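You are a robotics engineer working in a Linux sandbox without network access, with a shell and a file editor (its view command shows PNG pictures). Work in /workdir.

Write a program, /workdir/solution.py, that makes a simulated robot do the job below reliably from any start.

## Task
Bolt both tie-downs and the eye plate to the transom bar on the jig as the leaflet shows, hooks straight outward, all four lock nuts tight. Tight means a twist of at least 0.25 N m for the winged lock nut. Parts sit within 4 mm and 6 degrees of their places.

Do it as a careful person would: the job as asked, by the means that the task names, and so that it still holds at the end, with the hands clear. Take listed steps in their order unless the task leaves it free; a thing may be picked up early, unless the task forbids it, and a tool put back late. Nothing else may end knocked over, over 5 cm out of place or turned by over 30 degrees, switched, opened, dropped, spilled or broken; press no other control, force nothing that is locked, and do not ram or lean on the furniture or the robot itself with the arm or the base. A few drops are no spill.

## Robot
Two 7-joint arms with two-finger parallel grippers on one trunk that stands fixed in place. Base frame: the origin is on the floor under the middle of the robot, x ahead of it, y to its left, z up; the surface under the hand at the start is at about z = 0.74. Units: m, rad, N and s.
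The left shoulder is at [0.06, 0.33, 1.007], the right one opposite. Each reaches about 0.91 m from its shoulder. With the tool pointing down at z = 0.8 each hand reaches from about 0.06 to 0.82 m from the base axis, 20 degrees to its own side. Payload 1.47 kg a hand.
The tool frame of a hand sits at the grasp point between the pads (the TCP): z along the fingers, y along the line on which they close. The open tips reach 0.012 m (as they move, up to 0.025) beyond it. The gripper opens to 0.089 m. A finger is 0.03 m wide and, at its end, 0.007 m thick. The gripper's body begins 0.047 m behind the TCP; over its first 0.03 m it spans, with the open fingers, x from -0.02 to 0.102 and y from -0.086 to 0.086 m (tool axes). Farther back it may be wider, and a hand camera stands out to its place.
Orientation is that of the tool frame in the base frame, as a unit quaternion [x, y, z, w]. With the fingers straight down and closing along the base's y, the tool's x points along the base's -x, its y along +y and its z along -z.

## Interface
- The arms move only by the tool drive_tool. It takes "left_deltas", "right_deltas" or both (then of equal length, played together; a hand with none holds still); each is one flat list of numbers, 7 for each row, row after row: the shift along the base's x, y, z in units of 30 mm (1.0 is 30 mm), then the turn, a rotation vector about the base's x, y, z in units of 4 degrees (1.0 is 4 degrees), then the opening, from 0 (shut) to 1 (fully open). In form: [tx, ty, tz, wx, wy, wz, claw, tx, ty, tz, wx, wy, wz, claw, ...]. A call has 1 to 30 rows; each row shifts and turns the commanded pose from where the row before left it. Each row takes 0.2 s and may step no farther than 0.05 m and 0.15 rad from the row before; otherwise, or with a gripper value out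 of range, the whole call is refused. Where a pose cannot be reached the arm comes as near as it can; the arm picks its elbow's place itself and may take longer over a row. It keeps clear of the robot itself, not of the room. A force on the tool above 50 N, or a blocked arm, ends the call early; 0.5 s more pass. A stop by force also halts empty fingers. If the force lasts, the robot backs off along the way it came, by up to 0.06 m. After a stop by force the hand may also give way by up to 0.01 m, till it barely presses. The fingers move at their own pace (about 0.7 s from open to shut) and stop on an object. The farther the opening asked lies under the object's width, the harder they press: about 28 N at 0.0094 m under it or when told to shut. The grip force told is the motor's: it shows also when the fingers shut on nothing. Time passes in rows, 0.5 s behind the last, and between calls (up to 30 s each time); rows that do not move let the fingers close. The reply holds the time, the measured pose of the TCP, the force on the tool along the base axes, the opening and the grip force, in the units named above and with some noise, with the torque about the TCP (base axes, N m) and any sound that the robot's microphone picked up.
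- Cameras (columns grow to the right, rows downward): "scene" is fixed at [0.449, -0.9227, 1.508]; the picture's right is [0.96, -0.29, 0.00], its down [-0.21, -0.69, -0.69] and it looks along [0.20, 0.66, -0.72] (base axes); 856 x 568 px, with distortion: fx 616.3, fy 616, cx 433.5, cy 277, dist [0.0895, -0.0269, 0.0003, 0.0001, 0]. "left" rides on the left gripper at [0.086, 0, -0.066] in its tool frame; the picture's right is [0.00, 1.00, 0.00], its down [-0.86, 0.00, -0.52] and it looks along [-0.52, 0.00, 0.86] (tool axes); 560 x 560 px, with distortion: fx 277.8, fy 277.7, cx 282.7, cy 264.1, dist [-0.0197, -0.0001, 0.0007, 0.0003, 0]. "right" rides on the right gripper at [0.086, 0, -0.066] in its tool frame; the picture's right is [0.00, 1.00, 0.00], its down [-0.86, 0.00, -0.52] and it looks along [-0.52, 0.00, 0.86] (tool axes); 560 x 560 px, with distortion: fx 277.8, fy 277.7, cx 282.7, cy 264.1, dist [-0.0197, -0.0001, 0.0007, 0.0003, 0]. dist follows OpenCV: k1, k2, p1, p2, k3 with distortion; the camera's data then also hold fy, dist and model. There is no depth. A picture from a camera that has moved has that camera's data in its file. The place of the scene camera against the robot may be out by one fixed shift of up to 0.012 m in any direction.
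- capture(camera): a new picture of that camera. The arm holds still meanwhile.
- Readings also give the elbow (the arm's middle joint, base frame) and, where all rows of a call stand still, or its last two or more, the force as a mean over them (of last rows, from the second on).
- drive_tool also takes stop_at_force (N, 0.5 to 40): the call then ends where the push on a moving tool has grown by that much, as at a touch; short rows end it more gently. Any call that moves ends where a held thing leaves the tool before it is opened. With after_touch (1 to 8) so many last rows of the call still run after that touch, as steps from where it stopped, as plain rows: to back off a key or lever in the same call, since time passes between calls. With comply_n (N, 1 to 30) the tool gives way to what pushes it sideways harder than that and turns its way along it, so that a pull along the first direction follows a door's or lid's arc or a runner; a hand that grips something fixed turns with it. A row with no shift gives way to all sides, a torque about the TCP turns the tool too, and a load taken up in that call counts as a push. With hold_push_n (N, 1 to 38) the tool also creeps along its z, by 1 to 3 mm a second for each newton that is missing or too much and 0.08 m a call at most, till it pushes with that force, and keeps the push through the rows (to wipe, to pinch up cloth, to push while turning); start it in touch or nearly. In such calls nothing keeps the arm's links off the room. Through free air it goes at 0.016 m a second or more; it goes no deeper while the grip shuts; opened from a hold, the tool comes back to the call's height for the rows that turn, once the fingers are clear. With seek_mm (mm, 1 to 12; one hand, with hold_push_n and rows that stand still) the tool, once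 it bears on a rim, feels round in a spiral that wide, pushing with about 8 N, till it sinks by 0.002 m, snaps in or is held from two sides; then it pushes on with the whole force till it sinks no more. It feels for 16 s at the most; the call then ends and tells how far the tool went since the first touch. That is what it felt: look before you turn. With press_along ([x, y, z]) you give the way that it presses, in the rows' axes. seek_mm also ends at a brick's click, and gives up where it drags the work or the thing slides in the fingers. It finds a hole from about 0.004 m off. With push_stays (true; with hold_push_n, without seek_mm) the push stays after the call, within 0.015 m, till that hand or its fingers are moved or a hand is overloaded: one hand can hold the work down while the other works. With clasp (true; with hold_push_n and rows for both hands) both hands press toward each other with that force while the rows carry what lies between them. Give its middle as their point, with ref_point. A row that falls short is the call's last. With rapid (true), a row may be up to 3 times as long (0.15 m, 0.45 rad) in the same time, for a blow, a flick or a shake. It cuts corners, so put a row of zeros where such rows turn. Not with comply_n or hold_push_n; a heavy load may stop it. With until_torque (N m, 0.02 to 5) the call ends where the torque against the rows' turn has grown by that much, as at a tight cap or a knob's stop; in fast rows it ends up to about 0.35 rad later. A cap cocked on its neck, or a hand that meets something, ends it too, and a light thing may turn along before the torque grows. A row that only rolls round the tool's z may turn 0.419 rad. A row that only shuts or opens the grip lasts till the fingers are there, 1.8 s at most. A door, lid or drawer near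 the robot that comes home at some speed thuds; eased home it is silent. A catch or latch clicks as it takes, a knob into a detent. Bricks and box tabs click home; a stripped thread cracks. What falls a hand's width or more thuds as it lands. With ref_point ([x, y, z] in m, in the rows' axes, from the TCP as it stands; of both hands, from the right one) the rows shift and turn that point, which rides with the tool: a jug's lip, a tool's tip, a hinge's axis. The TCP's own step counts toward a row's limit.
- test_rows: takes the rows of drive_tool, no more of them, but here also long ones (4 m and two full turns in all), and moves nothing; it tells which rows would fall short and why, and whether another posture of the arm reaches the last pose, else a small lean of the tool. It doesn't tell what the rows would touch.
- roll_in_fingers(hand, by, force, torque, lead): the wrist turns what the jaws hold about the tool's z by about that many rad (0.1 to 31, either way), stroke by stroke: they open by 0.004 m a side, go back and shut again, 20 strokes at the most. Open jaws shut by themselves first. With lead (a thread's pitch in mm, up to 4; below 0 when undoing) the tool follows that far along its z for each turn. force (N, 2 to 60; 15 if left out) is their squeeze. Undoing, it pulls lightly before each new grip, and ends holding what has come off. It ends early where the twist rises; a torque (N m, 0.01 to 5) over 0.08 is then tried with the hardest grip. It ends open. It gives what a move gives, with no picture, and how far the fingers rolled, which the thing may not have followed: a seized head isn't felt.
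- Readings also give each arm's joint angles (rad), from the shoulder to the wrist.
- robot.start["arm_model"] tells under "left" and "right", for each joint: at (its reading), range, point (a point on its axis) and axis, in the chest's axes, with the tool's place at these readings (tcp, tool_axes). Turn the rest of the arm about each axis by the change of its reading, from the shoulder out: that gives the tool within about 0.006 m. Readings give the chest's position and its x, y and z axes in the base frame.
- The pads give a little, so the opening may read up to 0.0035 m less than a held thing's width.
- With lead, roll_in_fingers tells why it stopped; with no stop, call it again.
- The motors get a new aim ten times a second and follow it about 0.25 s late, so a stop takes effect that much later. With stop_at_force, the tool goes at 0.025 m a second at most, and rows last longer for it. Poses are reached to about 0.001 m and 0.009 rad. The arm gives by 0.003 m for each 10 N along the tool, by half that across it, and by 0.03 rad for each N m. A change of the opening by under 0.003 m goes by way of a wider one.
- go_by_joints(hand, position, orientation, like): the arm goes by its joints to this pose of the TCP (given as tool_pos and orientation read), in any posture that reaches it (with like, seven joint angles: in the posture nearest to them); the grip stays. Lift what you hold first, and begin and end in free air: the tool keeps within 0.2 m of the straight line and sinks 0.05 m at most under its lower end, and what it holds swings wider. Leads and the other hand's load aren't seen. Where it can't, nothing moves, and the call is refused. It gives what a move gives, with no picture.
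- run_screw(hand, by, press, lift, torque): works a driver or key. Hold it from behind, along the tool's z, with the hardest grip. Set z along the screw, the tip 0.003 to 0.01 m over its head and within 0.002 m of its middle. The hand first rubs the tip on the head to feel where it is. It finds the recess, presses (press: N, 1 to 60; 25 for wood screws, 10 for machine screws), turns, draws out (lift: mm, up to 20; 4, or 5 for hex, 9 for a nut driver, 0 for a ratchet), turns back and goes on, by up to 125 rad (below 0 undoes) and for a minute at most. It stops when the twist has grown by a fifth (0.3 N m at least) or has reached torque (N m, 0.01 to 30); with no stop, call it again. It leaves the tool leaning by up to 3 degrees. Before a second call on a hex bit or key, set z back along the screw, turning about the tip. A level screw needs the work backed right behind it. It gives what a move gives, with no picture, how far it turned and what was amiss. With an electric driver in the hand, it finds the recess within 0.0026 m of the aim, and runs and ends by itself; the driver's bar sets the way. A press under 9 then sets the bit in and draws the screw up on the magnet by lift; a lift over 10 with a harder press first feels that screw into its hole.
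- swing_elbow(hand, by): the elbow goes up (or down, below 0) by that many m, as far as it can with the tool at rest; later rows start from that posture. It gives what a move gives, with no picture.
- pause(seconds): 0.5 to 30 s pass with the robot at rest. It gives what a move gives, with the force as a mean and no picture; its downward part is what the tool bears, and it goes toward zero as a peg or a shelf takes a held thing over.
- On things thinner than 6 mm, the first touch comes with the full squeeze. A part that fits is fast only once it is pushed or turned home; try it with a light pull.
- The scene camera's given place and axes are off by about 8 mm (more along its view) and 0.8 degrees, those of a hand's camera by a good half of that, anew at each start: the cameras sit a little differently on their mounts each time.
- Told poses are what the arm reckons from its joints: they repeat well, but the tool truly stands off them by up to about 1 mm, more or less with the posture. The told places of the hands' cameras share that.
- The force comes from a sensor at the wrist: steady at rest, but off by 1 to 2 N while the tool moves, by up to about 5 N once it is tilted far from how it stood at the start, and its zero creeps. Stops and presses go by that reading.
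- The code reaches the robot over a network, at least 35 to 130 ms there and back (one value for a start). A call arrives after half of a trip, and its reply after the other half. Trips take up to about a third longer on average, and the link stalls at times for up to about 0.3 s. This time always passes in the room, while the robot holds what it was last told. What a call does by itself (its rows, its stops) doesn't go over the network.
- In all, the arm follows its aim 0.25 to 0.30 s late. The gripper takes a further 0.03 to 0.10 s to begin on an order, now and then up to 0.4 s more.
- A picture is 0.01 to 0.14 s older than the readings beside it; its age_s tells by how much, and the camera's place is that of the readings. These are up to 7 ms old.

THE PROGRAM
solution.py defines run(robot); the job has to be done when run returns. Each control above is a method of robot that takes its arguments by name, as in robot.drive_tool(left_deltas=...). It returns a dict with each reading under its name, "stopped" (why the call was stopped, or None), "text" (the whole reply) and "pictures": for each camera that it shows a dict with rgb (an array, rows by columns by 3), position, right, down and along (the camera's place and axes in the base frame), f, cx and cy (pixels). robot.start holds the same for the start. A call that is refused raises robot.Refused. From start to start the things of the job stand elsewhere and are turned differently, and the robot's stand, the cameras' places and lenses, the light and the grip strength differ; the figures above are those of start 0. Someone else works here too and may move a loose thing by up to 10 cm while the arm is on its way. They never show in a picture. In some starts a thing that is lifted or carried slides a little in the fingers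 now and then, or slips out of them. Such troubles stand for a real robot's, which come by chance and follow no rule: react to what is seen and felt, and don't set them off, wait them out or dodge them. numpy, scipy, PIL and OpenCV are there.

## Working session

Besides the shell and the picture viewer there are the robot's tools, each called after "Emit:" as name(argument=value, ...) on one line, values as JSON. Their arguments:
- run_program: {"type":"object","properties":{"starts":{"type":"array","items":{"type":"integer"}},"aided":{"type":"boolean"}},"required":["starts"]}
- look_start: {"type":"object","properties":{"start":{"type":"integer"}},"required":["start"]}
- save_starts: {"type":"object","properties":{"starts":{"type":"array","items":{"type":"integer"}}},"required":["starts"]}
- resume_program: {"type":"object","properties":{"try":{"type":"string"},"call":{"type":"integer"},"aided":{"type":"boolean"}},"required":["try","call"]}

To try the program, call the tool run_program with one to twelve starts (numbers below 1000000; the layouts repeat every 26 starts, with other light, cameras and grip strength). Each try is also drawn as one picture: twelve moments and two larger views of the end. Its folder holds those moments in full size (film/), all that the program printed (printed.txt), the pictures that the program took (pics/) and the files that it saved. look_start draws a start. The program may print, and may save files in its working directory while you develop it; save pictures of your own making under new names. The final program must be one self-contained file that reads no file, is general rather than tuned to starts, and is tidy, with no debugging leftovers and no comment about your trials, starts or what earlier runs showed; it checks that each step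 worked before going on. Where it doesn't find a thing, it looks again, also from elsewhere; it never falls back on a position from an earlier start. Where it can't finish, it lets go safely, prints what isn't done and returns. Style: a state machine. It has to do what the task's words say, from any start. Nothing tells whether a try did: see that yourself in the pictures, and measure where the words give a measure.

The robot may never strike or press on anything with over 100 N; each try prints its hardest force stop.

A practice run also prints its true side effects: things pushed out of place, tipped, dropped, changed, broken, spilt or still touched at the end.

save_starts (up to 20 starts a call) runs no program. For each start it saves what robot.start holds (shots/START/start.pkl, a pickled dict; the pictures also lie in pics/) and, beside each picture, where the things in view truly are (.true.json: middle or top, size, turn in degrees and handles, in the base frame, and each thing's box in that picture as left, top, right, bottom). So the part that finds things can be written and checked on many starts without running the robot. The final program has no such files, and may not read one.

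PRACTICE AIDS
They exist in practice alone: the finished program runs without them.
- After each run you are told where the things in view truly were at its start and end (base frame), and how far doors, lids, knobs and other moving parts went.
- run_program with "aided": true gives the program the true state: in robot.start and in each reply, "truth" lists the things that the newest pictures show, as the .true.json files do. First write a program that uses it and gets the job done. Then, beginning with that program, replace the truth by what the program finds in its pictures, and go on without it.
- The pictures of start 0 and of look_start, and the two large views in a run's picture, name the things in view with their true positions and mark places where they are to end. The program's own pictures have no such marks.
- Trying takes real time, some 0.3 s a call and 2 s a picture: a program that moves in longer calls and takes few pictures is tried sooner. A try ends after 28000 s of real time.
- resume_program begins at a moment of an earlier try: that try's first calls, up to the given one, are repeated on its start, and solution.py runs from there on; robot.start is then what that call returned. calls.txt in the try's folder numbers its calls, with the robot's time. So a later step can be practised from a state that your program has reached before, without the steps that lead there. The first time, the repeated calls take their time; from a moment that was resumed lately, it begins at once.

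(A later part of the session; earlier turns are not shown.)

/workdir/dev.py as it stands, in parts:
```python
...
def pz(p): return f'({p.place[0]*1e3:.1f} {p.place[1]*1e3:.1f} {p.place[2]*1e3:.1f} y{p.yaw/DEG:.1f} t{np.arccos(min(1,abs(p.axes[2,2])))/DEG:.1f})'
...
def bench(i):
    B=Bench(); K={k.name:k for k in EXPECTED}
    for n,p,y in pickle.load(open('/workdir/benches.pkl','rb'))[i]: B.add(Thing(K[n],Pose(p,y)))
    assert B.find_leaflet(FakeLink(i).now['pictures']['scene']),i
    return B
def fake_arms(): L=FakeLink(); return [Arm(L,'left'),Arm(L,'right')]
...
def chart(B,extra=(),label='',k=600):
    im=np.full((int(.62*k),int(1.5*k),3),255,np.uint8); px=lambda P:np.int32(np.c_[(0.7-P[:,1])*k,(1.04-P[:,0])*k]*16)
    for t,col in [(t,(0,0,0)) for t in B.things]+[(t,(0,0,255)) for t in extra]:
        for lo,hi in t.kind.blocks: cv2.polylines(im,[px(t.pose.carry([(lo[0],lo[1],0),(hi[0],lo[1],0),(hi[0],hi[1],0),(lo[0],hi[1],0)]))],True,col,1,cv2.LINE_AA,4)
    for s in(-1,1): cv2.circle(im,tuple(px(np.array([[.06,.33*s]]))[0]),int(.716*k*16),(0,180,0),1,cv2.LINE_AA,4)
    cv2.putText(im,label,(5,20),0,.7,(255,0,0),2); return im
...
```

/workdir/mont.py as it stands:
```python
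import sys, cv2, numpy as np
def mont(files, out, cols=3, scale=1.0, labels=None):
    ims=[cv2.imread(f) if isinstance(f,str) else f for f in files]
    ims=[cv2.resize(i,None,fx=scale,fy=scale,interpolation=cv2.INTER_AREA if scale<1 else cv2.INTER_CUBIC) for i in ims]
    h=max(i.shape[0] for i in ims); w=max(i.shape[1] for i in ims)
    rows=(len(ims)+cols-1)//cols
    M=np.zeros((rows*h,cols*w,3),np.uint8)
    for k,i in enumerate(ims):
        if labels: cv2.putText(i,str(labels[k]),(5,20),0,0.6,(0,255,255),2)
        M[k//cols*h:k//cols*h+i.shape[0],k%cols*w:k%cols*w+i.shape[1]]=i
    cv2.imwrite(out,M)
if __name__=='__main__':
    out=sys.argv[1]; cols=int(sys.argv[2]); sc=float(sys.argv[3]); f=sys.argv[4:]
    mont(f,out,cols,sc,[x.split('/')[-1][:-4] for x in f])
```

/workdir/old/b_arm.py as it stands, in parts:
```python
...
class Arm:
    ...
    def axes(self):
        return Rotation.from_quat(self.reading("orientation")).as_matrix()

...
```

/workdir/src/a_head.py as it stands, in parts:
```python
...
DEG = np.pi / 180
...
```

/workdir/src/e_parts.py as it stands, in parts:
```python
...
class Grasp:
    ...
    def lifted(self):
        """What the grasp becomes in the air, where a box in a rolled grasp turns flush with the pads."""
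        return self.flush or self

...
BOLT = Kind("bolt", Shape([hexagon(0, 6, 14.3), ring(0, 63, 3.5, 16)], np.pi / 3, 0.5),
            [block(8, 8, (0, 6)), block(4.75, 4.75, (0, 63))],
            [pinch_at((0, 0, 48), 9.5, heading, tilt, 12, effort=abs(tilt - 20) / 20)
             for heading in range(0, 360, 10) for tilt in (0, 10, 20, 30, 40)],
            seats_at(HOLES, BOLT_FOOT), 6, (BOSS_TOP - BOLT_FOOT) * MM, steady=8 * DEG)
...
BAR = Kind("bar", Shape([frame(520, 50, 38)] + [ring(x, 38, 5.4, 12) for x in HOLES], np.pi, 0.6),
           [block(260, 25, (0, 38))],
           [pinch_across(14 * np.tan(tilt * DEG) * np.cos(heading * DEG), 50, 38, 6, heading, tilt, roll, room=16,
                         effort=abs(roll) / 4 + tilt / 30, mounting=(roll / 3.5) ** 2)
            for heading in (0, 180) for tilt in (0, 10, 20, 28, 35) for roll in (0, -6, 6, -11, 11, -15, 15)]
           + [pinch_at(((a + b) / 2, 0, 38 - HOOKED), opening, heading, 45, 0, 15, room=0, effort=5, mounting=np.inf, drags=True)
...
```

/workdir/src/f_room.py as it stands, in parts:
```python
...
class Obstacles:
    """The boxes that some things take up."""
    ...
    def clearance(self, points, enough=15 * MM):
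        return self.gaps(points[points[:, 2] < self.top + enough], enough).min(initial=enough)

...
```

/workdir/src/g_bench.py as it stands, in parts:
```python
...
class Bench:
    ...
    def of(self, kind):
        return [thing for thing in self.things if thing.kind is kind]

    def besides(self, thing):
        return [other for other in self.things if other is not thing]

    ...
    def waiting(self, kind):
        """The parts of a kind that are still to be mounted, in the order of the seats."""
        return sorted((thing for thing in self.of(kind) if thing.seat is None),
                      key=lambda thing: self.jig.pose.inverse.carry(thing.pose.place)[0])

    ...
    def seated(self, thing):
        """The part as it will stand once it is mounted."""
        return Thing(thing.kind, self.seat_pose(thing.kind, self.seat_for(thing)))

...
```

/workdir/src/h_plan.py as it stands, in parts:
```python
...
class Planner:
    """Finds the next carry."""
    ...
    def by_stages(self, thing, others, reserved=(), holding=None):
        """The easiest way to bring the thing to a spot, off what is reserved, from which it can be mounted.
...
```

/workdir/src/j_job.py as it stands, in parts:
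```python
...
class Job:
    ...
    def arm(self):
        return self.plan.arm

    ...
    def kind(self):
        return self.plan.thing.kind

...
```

```bash
cd /workdir; cat src/h_plan.py
```

```text
# ---------------------------------------------------------------- planning one carry

SECOND_GO = 15.0


@dataclass
class Plan:
    """Which arm takes the thing how, and where it is to stand afterwards: on a seat, or else on the bench."""
    cost: float = np.inf
    thing: Thing = None
    arm: Arm = None
    grasp: Grasp = None
    goal: Pose = None
    seat: int = None


def cheapest(options, extra, patience=600):
    """The least of cost + extra(item) over (cost, item) pairs, with its item; extra is asked sparingly."""
    best = (np.inf, None)
    for cost, item in sorted(options, key=lambda option: option[0])[:patience]:
        if cost >= best[0] - 0.1:
            break
        best = min(best, (cost + extra(item), item), key=lambda option: option[0])
    return best


def slide_path(start, end, count):
    """Poses on the way between two that stand on the bench."""
    angle = wrap(end.yaw - start.yaw)
    return [Pose(start.place + share * (end.place - start.place), start.yaw + share * angle)
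            for share in np.arange(1, count + 1) / count]


def twisted(kind, goal):
    """The poses that a part takes on its seat while it is held."""
    return [goal @ Pose((0, 0, 0), -angle) for angle in {0.0, kind.twist}]


def rests_in(thing, grasp):
    """How a fallen part in this grasp can be put down by tilting the hand: upright, or else nearer to its side.

    Yields a cost and the part's pose over the bench, with the hand heading along x.
    """
    hull, before = thing.kind.hull, lean_of(thing.pose.axes)
    for tilt in np.arange(-35, 71, 5) * DEG:
        axes = attitude(0, tilt) @ grasp.tool.axes.T
        lean, rest = lean_of(axes), Pose(-at_height(axes @ hull.mean(0), (hull @ axes[2]).min()), axes)
        fall = max(0.0, 1.5 * MM - (rest @ grasp.tool).carry(hand_hull(round(grasp.width, 3)))[:, 2].min())
        if fall < 7 * MM and lean < thing.kind.steady:
            yield fall / (2 * MM) + 4 * (lean / thing.kind.steady) ** 2, rest + fall * UP
        elif fall < 7 * MM and 78 * DEG < lean < before + 8 * DEG:
            yield fall / (2 * MM) + SECOND_GO + abs(lean - 90 * DEG) / (6 * DEG), rest + fall * UP


class Planner:
    """Finds the next carry."""

    def __init__(self, arms, bench):
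        self.arms, self.bench = arms, bench

    def seatings(self, thing, arm, grasp):
        """The ways to bring a part in this grasp onto its seat, as (cost, goal)."""
        kind, seat = thing.kind, self.bench.seat_pose(thing.kind, self.bench.seat_for(thing))
        facing = arm.outward(seat.place) + kind.twist / 2 - lean_and_heading(grasp.tool.axes)[1] - seat.yaw
        angles = sorted(2 * np.pi * np.arange(kind.turns) / kind.turns, key=lambda angle: abs(wrap(angle - facing)))
        return [(grasp.effort + grasp.mounting + max(strain(arm, pose @ grasp.lifted.tool, kind.entry + 6 * MM)
                                    for pose in twisted(kind, goal)), goal)
                for goal in (seat @ Pose((0, 0, 0), angle) for angle in angles[:5])]

    def straight(self, thing, others):
        """The easiest way to carry the thing straight to its seat."""
        obstacles, options = Obstacles(others), []
        for arm, grasp in product(self.arms, thing.grasps):
            if grasp.mounting < np.inf and (cost := strain(arm, thing.pose @ grasp.tool, 0.025)) < np.inf:
                options += [(cost + more, (arm, grasp, goal)) for more, goal in self.seatings(thing, arm, grasp)]
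        taking = cache(lambda arm, grasp: obstacles.taking(arm, grasp, thing.pose))
        cost, option = cheapest(options, lambda option: taking(*option[:2]) + max(
            obstacles.leaving(*option[:2], pose) for pose in twisted(thing.kind, option[2])))
        return Plan(cost, thing, *option, self.bench.seat_for(thing)) if option else Plan()

    def by_stages(self, thing, others, reserved=(), holding=None):
        """The easiest way to bring the thing to a spot, off what is reserved, from which it can be mounted.

        holding is the plan by which it has been taken up already.
        """
        now, behind = Obstacles(others), Obstacles(self.bench.leaflet)
        later = Obstacles(with_shadows(others + list(reserved)) + self.bench.leaflet)
        if holding:
            firsts = [(0.0, holding.arm, holding.grasp)]
        else:
            firsts = [(cost + now.taking(arm, grasp, thing.pose), arm, grasp)
                      for arm, grasp in product(self.arms, thing.grasps)
                      if (cost := grasp.effort + strain(arm, thing.pose @ grasp.tool, 0.025)) < np.inf]
        seconds = [(cheapest(self.seatings(thing, arm, grasp), partial(now.leaving, arm, grasp))[0], arm, grasp)
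                   for arm, grasp in product(self.arms, thing.kind.grasps) if grasp.mounting < np.inf and not grasp.drop]
        firsts, seconds = ([leg for leg in sorted(legs, key=lambda leg: leg[0])[:60] if leg[0] < np.inf]
                           for legs in (firsts, seconds))
        if not (firsts and seconds):
            return Plan()
        hull = thing.kind.hull
        middle, foot = at_height(hull.mean(0), 0), hull[hull[:, 2] == 0]
        foot = foot[::1 + len(foot) // 80]
        options = []
        for yaw in np.r_[thing.pose.yaw, self.bench.jig.pose.yaw + np.r_[-180:180:15, -5, 5, -175, 175] * DEG]:
            rests, angle = Pose(self.bench.spots - yawed(yaw) @ middle, yaw), abs(wrap(yaw - thing.pose.yaw))
            ways = np.hypot(*(rests.place - thing.pose.place).T[:2])
            dragging = 40 * angle + 10 * ways if angle < 20 * DEG else np.inf
            downs = np.array([cost + strain(arm, rests @ grasp.lifted.tool, 0.025) + (dragging if grasp.drags else 0)
                              for cost, arm, grasp in firsts])
            ups = np.array([cost + strain(arm, rests @ grasp.tool, 0.025) for cost, arm, grasp in seconds])
            costs = downs.min(0) + ups.min(0) + 0.3 * angle + 4 * ways
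            able = np.flatnonzero(costs < np.inf)
            points = rests.place[able, None] + foot @ rests.axes.T
            rooms = later.gaps(points.reshape(-1, 3), 0.03).reshape(len(able), len(foot)).min(1)
            options += [(costs[k] + 100 * (0.03 - room), (Pose(rests.place[k], rests.axes), downs[:, k], ups[:, k]))
                        for k, room in zip(able, rooms) if room > 8 * MM]

        def putting(rest, leg):
            _, arm, grasp = leg
            if grasp.drags and any(now.clearance(pose.carry(foot)) < 5 * MM
                                   or now.clearance(arm.hull(pose @ grasp.tool, grasp.width)) < 5 * MM
                                   for pose in [thing.pose] + slide_path(thing.pose, rest, 6)):
                return np.inf
            return now.leaving(arm, grasp, rest)

        def first_leg(rest, downs):
            return cheapest(zip(downs - downs.min(), firsts), partial(putting, rest))

        def surcharge(option):
            rest, downs, ups = option
            if later.clearance(rest.carry(hull)) < 6.5 * MM or any(
                    behind.clearance(pose.carry(hull) + 0.15 * UP) < 0.01 for pose in slide_path(thing.pose, rest, 5)):
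                return np.inf
            cost = first_leg(rest, downs)[0]
            return cost if cost == np.inf else cost + cheapest(zip(ups - ups.min(), seconds),
                                                               lambda leg: later.taking(*leg[1:], rest))[0]

        cost, option = cheapest(options, surcharge)
        return Plan(cost, thing, *first_leg(*option[:2])[1][1:], option[0]) if option else Plan()

    def righting(self, thing, others):
        """The easiest way to stand a fallen part on an open spot; failing that, to lay it there for a better grip."""
        now, later = Obstacles(others), Obstacles(with_shadows(others + self.bench.overhang(thing)) + self.bench.leaflet)
        spots, raised, options = self.bench.spots, thing.pose + 1.5 * MM * UP, []
        lying = min(thing.kind.postures, key=lambda posture: abs(lean_of(posture.pose.axes) - 92 * DEG))
        uprighting = [grasp for grasp in lying.grasps
                      if any(cost < SECOND_GO for cost, _ in rests_in(Thing(thing.kind, lying.pose), grasp))]
        cramped = 60 * (0.07 - later.gaps(spots, 0.07)) + 3 * np.hypot(*(spots - thing.pose.place).T[:2])
        for arm, grasp in product(self.arms, thing.grasps):
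            tool = thing.pose @ grasp.tool
            if (cost := grasp.effort + strain(arm, tool, 0.025) + now.taking(arm, grasp, raised)) == np.inf:
                continue
            for awkward, rest in rests_in(thing, grasp):
                for heading in arm.outward(thing.pose.place) + np.array([0, -45, 45, -90, 90]) * DEG:
                    rests = Pose(spots, heading) @ rest
                    costs = cost + awkward + cramped + strain(arm, rests @ grasp.tool, 0.025)
                    if awkward >= SECOND_GO:
                        again = attitude(heading, (-25 if rest.axes[0, 2] > 0 else 50) * DEG)
                        costs += cramped + strain(arm, Pose(spots - 0.02 * again[:, 2], again), 0.025)
                    options += [(costs[k], (arm, grasp, Pose(rests.place[k], rests.axes)))
                                for k in np.argsort(costs)[:24:4]]

        def second_go(rest):
            level = Pose(at_height(rest.carry(thing.kind.hull.mean(0)), TABLE),
                         bearing(rest.axes[:, 2]) - bearing(lying.pose.axes[:, 2]))
            pose = level @ lying.pose + 1.5 * MM * UP
            return cheapest([(grasp.effort + strain(arm, pose @ grasp.tool, 0.025), (arm, grasp))
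                             for arm, grasp in product(self.arms, uprighting)], lambda leg: now.taking(*leg, pose), 12)[0]

        def surcharge(option):
            arm, grasp, rest = option
            cost = now.crowding(arm, rest @ grasp.tool, grasp.width + 6 * MM)
            if cost < np.inf and lean_of(rest.axes) > thing.kind.steady:
                cost += np.clip(second_go(rest) - 4, 0, 30)
            return cost

        cost, option = cheapest(options, surcharge)
        return Plan(cost, thing, *option) if option else Plan()

    def easiest(self, thing, others):
        """Straight to the seat, unless a change of grip on the way is clearly easier."""
        bolts = [self.bench.seated(bolt) for bolt in self.bench.waiting(BOLT) if thing.kind is BAR]
        plan = self.straight(thing, others + bolts)
        if plan.cost > 6:
            staged = self.by_stages(thing, others, bolts)
            if staged.cost + 2 + 3 * thing.shifts < plan.cost:
                return staged
        return plan

    def next_step(self, kind):
        """The next carry toward mounting the parts of a kind: a fallen part first, then the easiest.

        The bar's way is made ready before the first bolt goes in, since a loose bolt is easily knocked over.
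        """
        if fallen := next((thing for thing in self.bench.things if thing.fallen), None):
            return self.righting(fallen, self.bench.besides(fallen))
        if len(self.bench.mounted) == 1 and (ahead := self.next_carry(*self.bench.of(BAR))).thing and ahead.seat is None:
            return ahead
        waiting = sorted(self.bench.waiting(kind), key=lambda thing: self.straight(thing, self.bench.besides(thing)).cost)
        return next((plan for plan in map(self.next_carry, waiting) if plan.thing), Plan())

    def shut_in(self, other, thing):
        """Whether the other part would be hard to take once the thing and the large parts before its turn are on."""
        earlier = LEAFLET_ORDER[:LEAFLET_ORDER.index(other.kind)]
        if BAR not in earlier:
            return False
        coming = [part for kind in (BAR, EYE, TIE) for part in self.bench.waiting(kind) if part is thing or kind in earlier]
        assembly = [self.bench.seated(part) for part in coming]
        gap = Obstacles(with_shadows(assembly) if other.loose else assembly).clearance(other.hull, 0.25)
        if not 6 * MM < gap < 0.25:
            return gap < 0.25
        rest = [one for one in self.bench.besides(other) if one not in coming]
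        if not other.loose:
            return self.easiest(other, rest + assembly).cost > 20
        inward = -np.sign(self.bench.jig.pose.inverse.carry(other.pose.place)[1]) * self.bench.jig.pose.axes[:, 1]
        cost = self.easiest(other, rest + [replace(part, pose=part.pose - 5 * MM * inward) for part in assembly]).cost
        return cost > 9 and cost > self.easiest(other, rest).cost + 2

    def next_carry(self, thing):
        """The next carry toward mounting the thing: its own, or that of a part which has to make way first."""
        others = self.bench.besides(thing)
        plan = self.easiest(thing, others)
        for other in [other for other in others if other.kind.grasps and other.seat is None and other.shifts < 3]:
            rest, eased = [one for one in others if one is not other], plan
            if other.loose and plan.cost > 8 and Obstacles([thing]).clearance(other.hull, 0.1) < 0.1:
                eased = self.easiest(thing, rest)
            if eased.cost < plan.cost - 4 or thing.kind in (BAR, TIE) and self.shut_in(other, thing):
                way = slide_path(thing.pose, eased.goal, 4) if eased.goal and eased.seat is None else []
                aside = self.by_stages(other, rest + [thing], [Thing(thing.kind, pose) for pose in way]
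                                       + self.bench.overhang(other))
                if aside.thing:
                    return aside
        return plan
```

```bash
cd /workdir; cat dev.py | head -80; cat src/f_room.py src/g_bench.py
```

```text
import glob, pickle, json, sys, time, os
def dbg(*a,**k): pass
TAG=['']
for f in sorted(glob.glob('/workdir/src/[a-z]_*.py')): exec(compile(open(f).read(),f,'exec'))
from mont import mont
np.set_printoptions(precision=4,suppress=True,linewidth=170)
def load(run):
    if isinstance(run,int): run=glob.glob(f'/workdir/runs/{run:03d}_*')[0]
    elif not run.startswith('/') and not run.startswith('runs'): run=sorted(glob.glob('/workdir/runs/'+run+'*'))[0]
    V=[]
    for p in pickle.load(open(run+'/pics.pkl','rb')):
        v=View.__new__(View); v.__dict__.update(p); v.rgb=cv2.imdecode(p['rgb'],1); v.told=Pose(p['told_place'],p['told_axes']); v.tool=Pose(p['tool'],p['tool_axes']); v.remount(p['mount']); v.n=len(V); V.append(v)
    return V
def bgr(v): return v.rgb[...,::-1].copy()
def truth(i):
    T={}
    for c in ['scene','left','right']:
        for t in json.load(open(f'/workdir/shots/{i%26}/pics/000_{c}.true.json'))['things']: T[(t['name'],tuple(t['centre']))]=t
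    return list(T.values())
def survey(i,tags=('survey',)):
    M=pickle.load(open('/workdir/mounts.pkl','rb'))[i]
    V=[v for v in load(glob.glob(f'/workdir/runs/00[789]_start{i}')[0]) if v.tag in tags]
    for v in V: v.remount(M[v.side])
    return V
def ortho(v,c,yaw,L,W,res,z):
    u,w=np.meshgrid((np.arange(int(L/res))-int(L/res)/2)*res,(np.arange(int(W/res))-int(W/res)/2)*res)
    P=at_height(c,z)+u[...,None]*unit(yaw)-w[...,None]*unit(yaw+np.pi/2)
    return cv2.remap(bgr(v),v.project(P).astype(np.float32),None,cv2.INTER_CUBIC)
def grid(im,res,step=0.01):
    h,w=im.shape[:2]; im=im.copy()
    for k in range(-30,31):
        x=int(round(w/2+k*step/res)); y=int(round(h/2+k*step/res)); l=12 if k%5==0 else 5
        cv2.line(im,(x,0),(x,l),(0,0,255),1); cv2.line(im,(0,y),(l,y),(0,0,255),1)
    return im
def pz(p): return f'({p.place[0]*1e3:.1f} {p.place[1]*1e3:.1f} {p.place[2]*1e3:.1f} y{p.yaw/DEG:.1f} t{np.arccos(min(1,abs(p.axes[2,2])))/DEG:.1f})'
def crop(v,c,half=60,scale=4,marks=()):
    u=v.project(np.asarray(c,float)); x0,y0=np.round(u).astype(int)-half
    im=cv2.resize(cv2.getRectSubPix(bgr(v),(2*half+1,2*half+1),(float(x0+half),float(y0+half))),None,fx=scale,fy=scale,interpolation=cv2.INTER_CUBIC)
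    for P,col in zip(marks,[(0,0,255),(0,255,0),(255,255,0),(255,0,255)]):
        for q in v.project(P): cv2.circle(im,tuple(np.round(((q-[x0,y0])+0.5)*scale-0.5).astype(int)),1,col,-1)
    return im
class FakeLink:
    def __init__(s,i=0): s.now=pickle.load(open(f'/workdir/shots/{i}/start.pkl','rb'))
def bench(i):
    B=Bench(); K={k.name:k for k in EXPECTED}
    for n,p,y in pickle.load(open('/workdir/benches.pkl','rb'))[i]: B.add(Thing(K[n],Pose(p,y)))
    assert B.find_leaflet(FakeLink(i).now['pictures']['scene']),i
    return B
def fake_arms(): L=FakeLink(); return [Arm(L,'left'),Arm(L,'right')]
def tr(v,name,near):
    T=[t for t in (v.truth or []) if name in t['name']]
    return min(T,key=lambda t:np.linalg.norm(np.array(t['centre'])-near)) if T else None
def chart(B,extra=(),label='',k=600):
    im=np.full((int(.62*k),int(1.5*k),3),255,np.uint8); px=lambda P:np.int32(np.c_[(0.7-P[:,1])*k,(1.04-P[:,0])*k]*16)
    for t,col in [(t,(0,0,0)) for t in B.things]+[(t,(0,0,255)) for t in extra]:
        for lo,hi in t.kind.blocks: cv2.polylines(im,[px(t.pose.carry([(lo[0],lo[1],0),(hi[0],lo[1],0),(hi[0],hi[1],0),(lo[0],hi[1],0)]))],True,col,1,cv2.LINE_AA,4)
    for s in(-1,1): cv2.circle(im,tuple(px(np.array([[.06,.33*s]]))[0]),int(.716*k*16),(0,180,0),1,cv2.LINE_AA,4)
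    cv2.putText(im,label,(5,20),0,.7,(255,0,0),2); return im
def surveys():
    "(name, layout, overview views) of all runs that have a survey"
    for i in range(26): yield f'007_{i}',i,lambda i=i:survey(i)
    seen=set()
    for d in sorted(glob.glob('/workdir/runs/0[12][0-9]_start*'),reverse=True):
        n=int(d.split('start')[1])
        if n<26 or n in seen or int(d.split('/')[-1][:3])<16 or not os.path.exists(d+'/log.txt') or open(d+'/log.txt').read().count('] mount')<2: continue
        seen.add(n)
        def get(d=d):
            import re
            M=[np.array(re.sub(r'[\[\]]',' ',l.split('mount')[1]).split()[:6],float)*np.r_[[MM]*3,[DEG]*3] for l in open(d+'/log.txt') if '] mount' in l][:2]
            V=[v for v in load(d)[:13] if v.place[2]>1.1]
            for v in V: v.remount(M[v.side=='right'])
            return V
        yield d.split('/')[-1],n%26,get
def drop_case(f):
    o=pickle.load(open(f,'rb')); K={k.name:k for k in EXPECTED}; V=[]
    for p in o['views']:
        v=View.__new__(View); v.__dict__.update(p); v.tool=Pose(*p['tool']); V.append(v)
    B=Bench(); B.things=[Thing(K[kk],Pose(p,x),seat=s) for kk,p,x,s in o['things']]
    return o,K[o['kind']],B,V
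# ---------------------------------------------------------------- room and reach


@dataclass(eq=False)
class Thing:
    """One thing on the bench, where it was last seen. Its doubts are places at which taking it has failed."""
    kind: Kind
    pose: Pose
    rack: object = None
    nook: Pose = None
    seat: int = None
    shifts: int = 0
    shunned: tuple = ()
    doubts: tuple = ()

    def __post_init__(self):
        self.posture = self.kind.upright

    @property
    def loose(self):
        """Whether it is a part that lies on the bench by itself."""
        return bool(self.kind.grasps) and self.rack is None and self.seat is None

    @property
    def fallen(self):
        return self.posture is not self.kind.upright

    @property
    def hull(self):
        return self.pose.carry(self.kind.hull)

    @property
    def middle(self):
        return self.pose.carry(self.kind.shape.edges[:, :3].mean(0))

    def lay(self, pose):
        """Notes that the thing has been brought to this place on the bench."""
        self.pose, self.posture = Pose(at_height(pose.place, TABLE), pose.yaw), self.kind.upright
        self.shifts, self.shunned = self.shifts + 1, ()

    @property
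    def grasps(self):
        """The grasps that suit it where it stands, and are unlike those that have failed there.

        Only over a rack can the fingers reach below an upright thing.
        """
        return [grasp for grasp in self.posture.grasps if (self.fallen or not (grasp.sink if self.rack else grasp.drop))
                and all(np.abs(grasp.tool.axes - failed.tool.axes).max() > 0.12 for failed in self.shunned)]


def with_shadows(things):
    """The things, and once more on the bench those that hang over it."""
    return things + [Thing(thing.kind, Pose(at_height(thing.pose.place, TABLE), thing.pose.axes)) for thing in things
                     if thing.kind in (BAR, TIE) and thing.pose.place[2] > TABLE + 0.02]


def upward(points):
    """The points, and where they pass when they rise out from among the things."""
    return np.vstack([points + rise * UP for rise in np.arange(0, 0.101, 0.02)])


class Obstacles:
    """The boxes that some things take up."""

    def __init__(self, things):
        boxes = [(thing.pose, bounds) for thing in things for bounds in thing.kind.blocks]
        self.middles = np.reshape([pose.carry(bounds.mean(0)) for pose, bounds in boxes], (-1, 3))
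        self.halves = np.reshape([(high - low) / 2 for _, (low, high) in boxes], (-1, 3))
        self.axes = np.reshape([pose.axes for pose, _ in boxes], (-1, 3, 3))
        self.extents = (np.abs(self.axes) @ self.halves[..., None])[..., 0]
        self.top = (self.middles + self.extents)[:, 2].max(initial=TABLE)

    def near(self, points, margin):
        """The boxes that come within the margin of the points' bounds: middle, half size and axes of each."""
        near = ((self.middles + self.extents + margin > points.min(0, initial=np.inf))
                & (self.middles - self.extents - margin < points.max(0, initial=-np.inf))).all(1)
        return zip(self.middles[near, :, None], self.halves[near, :, None], self.axes[near])

    def gaps(self, points, enough):
        """How far each point keeps from the boxes, up to what is enough; below zero inside one."""
        points = np.ascontiguousarray(points.T)
        least = np.full(points.shape[1], enough)
        for middle, half, axes in self.near(points.T, enough):
            beyond = np.abs(axes.T @ (points - middle)) - half
            least = np.minimum(least, np.sqrt((np.maximum(beyond, 0) ** 2).sum(0)) + np.minimum(beyond.max(0), 0))
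        return least

    def clearance(self, points, enough=15 * MM):
        return self.gaps(points[points[:, 2] < self.top + enough], enough).min(initial=enough)

    def hide(self, points, eye):
        """Which of the points lie behind a box, seen from the eye."""
        hidden = np.zeros(len(points), bool)
        for middle, half, axes in self.near(np.vstack([points, eye]), 0.0):
            starts, ways = axes.T @ (points.T - middle), axes.T @ (eye - points).T + 1e-9
            first, second = (-half - starts) / ways, (half - starts) / ways
            hidden |= np.maximum(first, second).min(0) > np.maximum(np.minimum(first, second).max(0), 0.005)
        return hidden

    def levels(self, middle, reach):
        """The heights near middle at which something may come to rest: the bench's and those of broad, low boxes."""
        tops = (self.middles + self.extents)[:, 2]
        near = (np.abs(self.middles - middle) < self.extents + reach)[:, :2].all(1)
        return sorted({TABLE, *tops[near & (self.halves[:, :2].min(1) > 0.0125) & (tops < TABLE + 0.064)].round(4)})

    def crowding(self, arm, tool, opening, inward=0.0):
        """How tight the room is for the arm on its way down, and inward, to the pose; infinite where it would touch."""
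        hull, back = arm.hull(tool, opening), backed(tool, inward).place - tool.place
        low = hull[hull[:, 2] < self.top + 8 * MM]
        room = self.clearance(np.vstack([upward(low + back)] + [low, low + back / 2] * bool(inward)), 8 * MM)
        if room < MM or hull[:, 2].min() < TABLE + MM:
            return np.inf
        return ((8 * MM - room) / (4 * MM)) ** 2

    def taking(self, arm, grasp, pose):
        return self.crowding(arm, pose @ grasp.tool, grasp.width + grasp.room, grasp.inward)

    def leaving(self, arm, grasp, pose):
        return self.crowding(arm, pose @ grasp.lifted.tool + grasp.drop * UP,
                             min(FULL_OPENING, grasp.lifted.width + 6 * MM))


def strain(arm, tool, rise):
    """How hard it is for the arm to stand at the pose and to rise from it; infinite where it cannot."""
    spare, spin = np.minimum(arm.spare(tool), arm.spare(tool + rise * UP)), np.abs(arm.spin(tool))
    cost = (np.maximum(0.0, 0.035 - spare) / 0.012) ** 2 + (spin / (100 * DEG)) ** 2
    cost += 8 * np.maximum(0.0, 0.2 - arm.bend(tool))
    return np.where((spare < 0) | (spin > 160 * DEG), np.inf, cost)
# ---------------------------------------------------------------- what is on the bench

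BENCH_MIDDLE, BENCH_REACH = np.array([0.73, -0.05, TABLE]), np.array([0.25, 0.68])
EXPECTED = {JIG: 1, BAR: 1, WIDE_RACK: 1, GOLD_RACK: 1, EYE: 1, TIE: 2, BOLT_RACK: 1, NUT: 4,
            WIDE: 4, GOLD: 4, BOLT: 4}  # the plainest first: what is found rules out its look-alikes


class Bench:
    """The things that have been found, and the looking for them."""

    def __init__(self):
        self.things = []
        self.leaflet = []

    def of(self, kind):
        return [thing for thing in self.things if thing.kind is kind]

    def besides(self, thing):
        return [other for other in self.things if other is not thing]

    def in_rack(self, rack):
        return [thing for thing in self.things if thing.rack is rack and thing.seat is None]

    def apart_from(self, thing):
        """The things that do not move with this one."""
        return [other for other in self.besides(thing) if other not in self.in_rack(thing)]

    @property
    def mounted(self):
        return [self.jig] + [thing for thing in self.things if thing.seat is not None]

    @property
    def jig(self):
        return self.of(JIG)[0]

    def free_seats(self, kind):
        return [seat for seat in range(len(kind.seats)) if all(thing.seat != seat for thing in self.of(kind))]

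    def seat_pose(self, kind, seat):
        return self.jig.pose @ kind.seats[seat]

    def waiting(self, kind):
        """The parts of a kind that are still to be mounted, in the order of the seats."""
        return sorted((thing for thing in self.of(kind) if thing.seat is None),
                      key=lambda thing: self.jig.pose.inverse.carry(thing.pose.place)[0])

    def seat_for(self, thing):
        return self.free_seats(thing.kind)[self.waiting(thing.kind).index(thing)]

    def seated(self, thing):
        """The part as it will stand once it is mounted."""
        return Thing(thing.kind, self.seat_pose(thing.kind, self.seat_for(thing)))

    def notice_seat(self, thing):
        """Counts the part as mounted if it has been found on a free seat. Returns whether it has."""
        for seat in self.free_seats(thing.kind):
            if np.linalg.norm(thing.pose.place - self.seat_pose(thing.kind, seat).place) < 4 * MM and not thing.fallen:
                thing.seat = seat
        return thing.seat is not None

    def overhang(self, thing):
        """The room that the large parts other than this one will take once they are mounted."""
        return [self.seated(other) for kind in (BAR, TIE) for other in self.waiting(kind) if other is not thing]

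    @cached_property
    def spots(self):
        """Places that are sure to be on the bench: those between the things as they first stood."""
        corners = np.vstack([thing.hull[:, :2] for thing in self.things])
        outline = cv2.convexHull(corners.astype(np.float32))
        ticks = [np.arange(low, high, pitch) for low, high, pitch in zip(corners.min(0), corners.max(0), (0.008, 0.02))]
        return np.array([(x, y, TABLE) for x, y in product(*ticks) if cv2.pointPolygonTest(outline, (x, y), True) > 0.02])

    def missing(self):
        return [kind for kind, count in EXPECTED.items() if len(self.of(kind)) < count]

    def candidates(self, posture, views, middle, reach, others, feet=(TABLE,)):
        """Where near middle the views show a thing in this posture, on one of the levels feet: (score, pose)."""
        obstacles, shape = Obstacles(others), posture.shape
        for score, level in sweep(views, shape.laid(posture.pose), middle, reach, feet, obstacles):
            pose, spot = level @ posture.pose, level.place[None]
            borne = level.place[2] == TABLE or obstacles.clearance(spot) < MM
            free = (obstacles.clearance(spot + max(4 * MM, posture.pose.place[2]) * UP) > 2.5 * MM
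                    and obstacles.clearance(pose.carry(shape.edges[:, :3])) > -3 * MM)
            if borne and free and shape.looks_right(views, pose):
                dbg("  candidate", pz(pose), score)  #D
                yield score, pose

    def take_stock(self, views):
        """Adds the things that the views show and that are still missing. A rack's parts come with the rack."""
        racked = [kind for rack_kind, kind, _, _ in STOCK if not self.of(rack_kind)]
        for kind in [kind for kind in self.missing() if kind not in racked]:
            for _, pose in self.candidates(kind.upright, views, BENCH_MIDDLE, BENCH_REACH, self.things):
                self.add(Thing(kind, fit(views, kind.shape.edges, pose, ON_LEVEL)[0]))
                if len(self.of(kind)) == EXPECTED[kind]:
                    break

    def find_leaflet(self, picture):
        """Finds the foot of the bright sheet behind the things in a picture of the scene. Returns whether it has."""
        view = View(picture, np.zeros(6), Pose((0, 0, 0)), 0.0)
        light, patch = view.rgb.min(2), np.zeros(view.rgb.shape[:2], np.uint8)
        cv2.circle(patch, view.project(BENCH_MIDDLE + [0.33, 0, 0.12]).astype(int).tolist(), 17, 1, -1)
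        if not patch.any():
            return False
        bright = (light > 0.75 * np.percentile(light[patch > 0], 70)).astype(np.uint8)
        bright = cv2.morphologyEx(bright, cv2.MORPH_CLOSE, np.ones((5, 5), np.uint8))
        _, labels = cv2.connectedComponents(cv2.morphologyEx(bright, cv2.MORPH_OPEN, np.ones((3, 3), np.uint8)))
        sheet = cv2.findNonZero((labels == np.bincount(labels[patch > 0]).argmax()).astype(np.uint8))
        corners = view.on_level(cv2.approxPolyDP(cv2.convexHull(sheet), 12, True), TABLE)
        right, left = sorted(sorted(corners, key=lambda corner: corner[0])[:2], key=lambda corner: corner[1])
        if abs(apart(left, right) - LEAFLET_WIDTH * MM) > 0.04 or left[1] - right[1] < 0.35:
            return False
        self.leaflet = [Thing(LEAFLET, Pose((left + right) / 2, bearing(left - right) - np.pi / 2))]
        return True

    def fence_off(self):
        """Keeps loads from all the room behind the things, where the leaflet may stand."""
        far = max(thing.hull[:, 0].max() for thing in self.things if abs(thing.pose.place[1] - BENCH_MIDDLE[1]) < 0.25)
        self.leaflet = [Thing(LEAFLET, Pose((far + 0.03, BENCH_MIDDLE[1] + y, TABLE))) for y in (-0.13, 0.1)]

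    def find_again(self, thing, views, middle, reach, postures):
        """Looks for a thing in its rack, then near middle in any of the postures. A rack takes its parts along."""
        kind = thing.kind
        if thing.rack:
            self.find_again(thing.rack, views, thing.rack.pose.place, 0.12, thing.rack.kind.postures)
            pose, support = fit(views, kind.shape.top, thing.rack.pose @ thing.nook, on_level(2 * MM))
            dbg("  nook", pz(pose), support)  #D
            if support > 0.5:
                thing.pose, thing.posture = pose, kind.upright
                return True
        others = [other for other in self.apart_from(thing) if not (other.kind is BOLT and kind in (WIDE, GOLD))]
        feet = Obstacles([other for other in others if other.kind.shape.span > kind.shape.span]).levels(middle, reach)
        props = Obstacles(others)
        found = [(score - 0.04 * sum(apart(pose.place, place) < 0.012 for place in thing.doubts)
                  - 0.15 * (posture.propped and props.clearance(pose.carry(kind.hull)) > 4 * MM), pose, posture)
                 for posture in postures
                 for score, pose in islice(self.candidates(posture, views, middle, reach, others, feet), 3)]
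        found = [(score, pose, posture) for score, pose, posture in found if score > posture.shape.least]
        if not found:
            return False
        _, pose, thing.posture = max(found, key=lambda candidate: candidate[0])
        if not thing.fallen:
            turned = wrap(pose.yaw - thing.pose.yaw, kind.shape.period) if kind.shape.period else 0.0
            pose = fit(views, kind.shape.edges, Pose(pose.place, thing.pose.yaw + turned), ON_LEVEL)[0]
        dbg("found", kind.name, pz(thing.pose), pz(pose), _)  #D
        for part in self.in_rack(thing):
            part.pose = pose @ part.nook
        thing.pose, thing.rack = pose, None
        return True

    def review(self, views):
        """Follows the things that somebody may have moved."""
        for thing in self.things:
            if thing.loose and not thing.fallen or self.in_rack(thing):
                self.find_again(thing, views, thing.pose.place, 0.12, [thing.posture])

    def pinpoint(self, view, edges, pose, freedom, landmarks=()):
        """Sights edges in the frame of pose: first together with those of the landmarks near them, then alone.

        Returns the pose, and the share of the edges that the view confirms.
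        """
        obstacles = Obstacles(self.things)

        def shown(some):
            return some[~obstacles.hide(pose.carry(some[:, :3]), view.place)]

        own = shown(edges)
        around = np.vstack([own] + [shown(carried(pose.inverse @ thing.pose, thing.kind.shape.edges))
                                    for thing in landmarks])
        around = around[cdist(around[:, :2], edges[:, :2]).min(1) < 0.03]
        coarse, support = sight(view, around, pose, freedom)
        if len(own) in (0, len(around)):
            return coarse, support
        fine, own_support = fit([view], own, coarse, on_level(MM), (2, 1.5))
        dbg("  pinpoint", (coarse.place - pose.place) / MM, (fine.place - coarse.place) / MM, len(own), len(around))  #D
        trusted = own_support > 0.6 and apart(fine.place, coarse.place) < 1.5 * MM
        return fine if trusted else coarse, max(support, own_support)

    def add(self, thing):
        """Notes a thing and, for a rack, the four parts that stand in it."""
        self.things.append(thing)
        if thing.kind is JIG and np.sin(thing.pose.yaw) < 0:
            thing.pose = thing.pose @ Pose((0, 0, 0), np.pi)
        for rack_kind, kind, pitch, z in STOCK:
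            if thing.kind is rack_kind:
                nooks = [Pose(np.array([x, 0, z]) * MM) for x in row_of_four(pitch)]
                self.things += [Thing(kind, thing.pose @ nook, thing, nook) for nook in nooks]
```

```bash
cd /workdir; export OMP_NUM_THREADS=1; cat > t9.py <<'E'
from dev import *
B=bench(21); 
im=chart(B,B.leaflet,'21'); cv2.imwrite('view/c21.png',cv2.resize(im,None,fx=1.3,fy=1.3))
for t in B.things+B.leaflet:
    if t.rack is None: print(t.kind.name,pz(t.pose))
E
python3 t9.py; grep -n "LEAFLET" src/*.py; cat p.out | tail -n +7
```

```text
jig (735.4 -15.3 740.0 y89.9 t0.0)
bar (827.3 -26.5 740.0 y81.2 t0.0)
rack of wide washers (595.1 298.3 740.0 y78.6 t0.0)
rack of gold washers (669.4 -101.9 740.0 y90.4 t0.0)
tie-down (744.5 -392.0 740.0 y-71.3 t0.0)
tie-down (741.5 487.6 740.0 y-107.8 t0.0)
eye plate (818.0 -327.0 740.0 y177.5 t0.0)
bolt rack (599.2 93.0 740.0 y91.7 t0.0)
wing nut (615.7 -343.5 740.0 y103.1 t0.0)
wing nut (639.0 -275.2 740.0 y173.4 t0.0)
wing nut (705.9 -236.0 740.0 y13.6 t0.0)
wing nut (576.3 -192.3 740.0 y48.0 t0.0)
leaflet (985.4 -84.7 740.0 y-2.0 t0.0)
src/e_parts.py:170:LEAFLET_WIDTH = 420
src/e_parts.py:171:LEAFLET = Kind("leaflet", Shape([frame(2, LEAFLET_WIDTH, 0)], 0, 1),
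src/e_parts.py:172:               [block((0.55 * z - 10, 0.55 * z + 30), LEAFLET_WIDTH / 2 + 15, (z, z + 30)) for z in range(0, 270, 30)])
src/e_parts.py:261:LEAFLET_ORDER = (BOLT, WIDE, BAR, EYE, TIE, GOLD, NUT)
src/g_bench.py:110:        if abs(apart(left, right) - LEAFLET_WIDTH * MM) > 0.04 or left[1] - right[1] < 0.35:
src/g_bench.py:112:        self.leaflet = [Thing(LEAFLET, Pose((left + right) / 2, bearing(left - right) - np.pi / 2))]
src/g_bench.py:118:        self.leaflet = [Thing(LEAFLET, Pose((far + 0.03, BENCH_MIDDLE[1] + y, TABLE))) for y in (-0.13, 0.1)]
src/h_plan.py:204:        earlier = LEAFLET_ORDER[:LEAFLET_ORDER.index(other.kind)]
src/j_job.py:68:        undone = [f"{count} x {kind.name} not mounted" for kind in LEAFLET_ORDER
src/j_job.py:180:        kind = next((kind for kind in LEAFLET_ORDER if self.bench.waiting(kind)), None)
15 | bol [eye]r20:2>[bar]rD45:29>[bar]r20/15:9>l20:0 r20:0 r20:0 r20:0 | wid r20:0 r20:0 l20:0 r30:1 | bar r28:2 40s
```

View /workdir/view/c21.png

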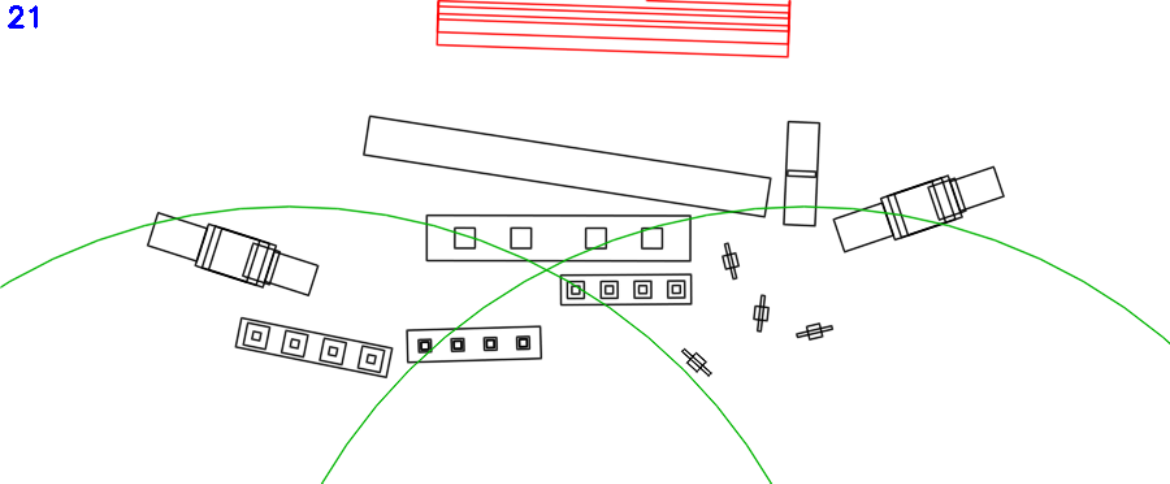

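```bash
cd /workdir; export OMP_NUM_THREADS=1; sed -n 1,130p src/e_parts.py | head -0; grep -n "BAR = " -B42 -A12 src/e_parts.py; grep -n "bar" runs/029_start151/log.txt | head -30
```

```text
148-def rack(name, length, width, top, rings, pitch, peg_top, least):
149-    edges = [frame(length, width, top)] + [ring(x, *rings) for x in row_of_four(pitch)]
150-    pegs = [block((x - 5, x + 5), 5, (0, peg_top)) for x in row_of_four(pitch)]
151-    return Kind(name, Shape(edges, np.pi, least), [block(length / 2, width / 2, (0, top))] + pegs)
152-
153-
154-def pivoting(pitch, yaw):
155-    """The play of a large part: it may slide and pivot between the pads."""
156-    return 4 * MM, 1.5 * MM, 9 * MM, 0, pitch * DEG, yaw * DEG
157-
158-
159-LIGHT = 3.2 * MM  # a squeeze under which the pads do not ride over a washer's rim
160-HOLES = np.array([-120.0, -48.0, 48.0, 120.0])
161-HOOKED = 9  # how deep the finger tips go into the bar's holes
162-BOSS_TOP, BOLT_FOOT, BOLT_TOP, BAR_FOOT, BAR_TOP = 18.8, 13.6, 76.8, 21.8, 59.8
163-
164-JIG = Kind("jig", Shape([frame(338, 58, 7.5)] + [ring(x, BOSS_TOP, 13.3) for x in HOLES], np.pi, 0.6),
165-           [block(169, 29, (0, 7.5))] + [block((x - 13, x + 13), 13, (0, BOSS_TOP)) for x in HOLES])
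166-BOLT_RACK = rack("bolt rack", 171, 41, 10.5, (10.5, 9.6), 42, 10.5, 0.55)
167-WIDE_RACK = rack("rack of wide washers", 197, 38, 6, (21, 16), 50, 25, 0.68)
168-GOLD_RACK = rack("rack of gold washers", 167, 38, 6, (21, 12), 43, 25, 0.64)
169-
170-LEAFLET_WIDTH = 420
171-LEAFLET = Kind("leaflet", Shape([frame(2, LEAFLET_WIDTH, 0)], 0, 1),
172-               [block((0.55 * z - 10, 0.55 * z + 30), LEAFLET_WIDTH / 2 + 15, (z, z + 30)) for z in range(0, 270, 30)])
173-
174-BOLT = Kind("bolt", Shape([hexagon(0, 6, 14.3), ring(0, 63, 3.5, 16)], np.pi / 3, 0.5),
175-            [block(8, 8, (0, 6)), block(4.75, 4.75, (0, 63))],
176-            [pinch_at((0, 0, 48), 9.5, heading, tilt, 12, effort=abs(tilt - 20) / 20)
177-             for heading in range(0, 360, 10) for tilt in (0, 10, 20, 30, 40)],
178-            seats_at(HOLES, BOLT_FOOT), 6, (BOSS_TOP - BOLT_FOOT) * MM, steady=8 * DEG)
179-SHANK = np.vstack([stroke((-3, y, 9), (-3, y, 39), 8) for y in (-1.2, 0, 1.2)])
180-BOLT.may_lie(Shape([stroke((-2, y, 9), (-2, y, 40), 9) for y in (-3.3, 3.3)]
181-                   + [stroke((-2, y, 44), (-2, y, 58), 3) for y in (-4.4, 4.4)]
182-                   + [ring(0, *band, (135, 225)) for band in ((0, 7.5, 6), (6, 7.5, 4), (41.5, 4.75, 4))], 0, 0.45,
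183-                   [(SHANK, stroke((0, y, 12), (0, y, 39), 8), 0.06) for y in (-8, 8)]
184-                   + [(SHANK, stroke((-3, 0, 45), (-3, 0, 59), 8), 0.12),
185-                      (stroke((-7, -3, 3), (-7, 3, 3), 5), stroke((0, -4, -8), (0, 4, -8), 5), 0.0)]),
186-             [(0, 0, 93)], 9.5, [(36, 7, 0), (50, 7, 0), (36, 3, 0), (54, 3, 0), (22, 3, 0)],
187-             propped=[(0, 0, 82), (0, 0, 104)])
188-WIDE = washer("wide washer", 16, BAR_FOOT - 2, slides=25 * MM)
189-GOLD = washer("gold washer", 12, BAR_TOP + 3)
190:BAR = Kind("bar", Shape([frame(520, 50, 38)] + [ring(x, 38, 5.4, 12) for x in HOLES], np.pi, 0.6),
191-           [block(260, 25, (0, 38))],
192-           [pinch_across(14 * np.tan(tilt * DEG) * np.cos(heading * DEG), 50, 38, 6, heading, tilt, roll, room=16,
193-                         effort=abs(roll) / 4 + tilt / 30, mounting=(roll / 3.5) ** 2)
194-            for heading in (0, 180) for tilt in (0, 10, 20, 28, 35) for roll in (0, -6, 6, -11, 11, -15, 15)]
195-           + [pinch_at(((a + b) / 2, 0, 38 - HOOKED), opening, heading, 45, 0, 15, room=0, effort=5, mounting=np.inf, drags=True)
196-              for a, b, opening in zip(HOLES, HOLES[1:], (65, 88.8, 65)) for heading in (90, 270)],
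197-           seats_at([0], BAR_FOOT), 2, (BOLT_TOP - BAR_FOOT) * MM, weight=6.0, play=pivoting(1.5, 0.3))
198-EYE = Kind("eye plate", Shape([frame(132, 40, 3, 9)] + [ring(x, 3, 5.4, 12) for x in HOLES[1:3]], np.pi, 0.7),
199-           [block(66, 20, (0, 3)), block(3.5, 18, (0, 41))],
200-           [pinch_at((0, 0, 28), 7, heading, tilt, 14, room=16, effort=abs(tilt - 20) / 20)
201-            for heading in (90, 270) for tilt in (0, 10, 20, 30, 40, 50)]
202-           + [pinch_at((0, 0, 20), 36, heading, tilt, 8, effort=tilt / 20, mounting=np.inf)
22:[47 111s] ----- bar None right (-2.8 3.7 41.6 y10.3 t37.7) 19.34 (861.4 -226.6 740.0 y-0.1 t0.0)
```

```bash
cd /workdir; export OMP_NUM_THREADS=1; cat > t9.py <<'E'
from dev import *
import dev
B=bench(int(sys.argv[1])); P=Planner(fake_arms(),B); B.spots
bar=B.of(BAR)[0]; others=B.besides(bar); bolts=[B.seated(b) for b in B.waiting(BOLT)]
def d(p): return (f'{p.arm.side[0]}{"D" if p.grasp.drags else ""}{np.arccos(min(1,-p.grasp.lifted.tool.axes[2,2]))/DEG:.0f}/{np.arcsin(abs(p.grasp.tool.axes[2,1]))/DEG:.0f}:{p.cost:.0f} '+pz(p.goal)) if p.thing else '--'
old=dev.cheapest
def spy(options,extra,patience=600):
    options=list(options)
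    if getattr(extra,'__name__','')=='surcharge':
        print(len(options),'options; costs',np.round(np.sort([o[0] for o in options])[[0,100,300,599,min(2000,len(options)-1),-1]],1) if len(options)>600 else np.round(np.sort([o[0] for o in options])[::40],1))
        return old(options,extra,int(sys.argv[2]))
    return old(options,extra,patience)
dev.cheapest=spy
t=time.time(); print('staged',d(P.by_stages(bar,others,bolts)),time.time()-t)
for o in others:
    if o.loose and Obstacles([bar]).clearance(o.hull,0.1)<0.1:
        t=time.time(); print('without',o.kind.name,pz(o.pose),d(P.by_stages(bar,[x for x in others if x is not o],bolts)),time.time()-t)
E
python3 t9.py 21 600; python3 t9.py 21 100000; tail -n +8 p.out
```

```text
97 options; costs [20.  42.7 48.1]
staged rD45/0:40 (805.0 114.0 740.0 y94.9 t0.0) 2.881734609603882
493 options; costs [18.6 19.1 19.3 19.7 20.1 20.7 21.1 21.6 22.3 23.4 26.1 43.1 48.8]
without tie-down (744.5 -392.0 740.0 y-71.3 t0.0) r35/15:19 (805.0 -486.0 740.0 y29.9 t0.0) 2.292950391769409
253 options; costs [18.8 20.4 24.2 37.9 42.9 46.2 53.5]
without eye plate (818.0 -327.0 740.0 y177.5 t0.0) r35/15:19 (741.0 -306.0 740.0 y44.9 t0.0) 2.2980053424835205
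114 options; costs [20.  39.3 45.3]
without wing nut (705.9 -236.0 740.0 y13.6 t0.0) rD45/0:40 (805.0 114.0 740.0 y94.9 t0.0) 2.8841745853424072
97 options; costs [20.  42.7 48.1]
staged rD45/0:40 (805.0 114.0 740.0 y94.9 t0.0) 2.7274343967437744
493 options; costs [18.6 19.1 19.3 19.7 20.1 20.7 21.1 21.6 22.3 23.4 26.1 43.1 48.8]
without tie-down (744.5 -392.0 740.0 y-71.3 t0.0) r35/15:19 (805.0 -486.0 740.0 y29.9 t0.0) 2.5158584117889404
253 options; costs [18.8 20.4 24.2 37.9 42.9 46.2 53.5]
without eye plate (818.0 -327.0 740.0 y177.5 t0.0) r35/15:19 (741.0 -306.0 740.0 y44.9 t0.0) 2.068652391433716
114 options; costs [20.  39.3 45.3]
without wing nut (705.9 -236.0 740.0 y13.6 t0.0) rD45/0:40 (805.0 114.0 740.0 y94.9 t0.0) 2.4622132778167725
22 | bol [tie]l0:3>[win]r0:2>[bar]r20/11:6>l20:0 l20:0 l20:0 r20:0 | wid r20:0 l20:0 l20:1 l20:1 | bar r20:1 31s
 5 | bol [win]r0:1>[bar]r20/15:9>l20:0 l20:0 r20:0 r20:0 | wid r20:0 r20:0 r20:0 l20:0 | bar r0:1 33s
 7 | bol [win]r0:2>[bar]r20/15:9>r20:0 r20:0 l20:0 l20:0 | wid l20:0 l20:1 r20:1 l20:1 | bar r0:0 37s
```

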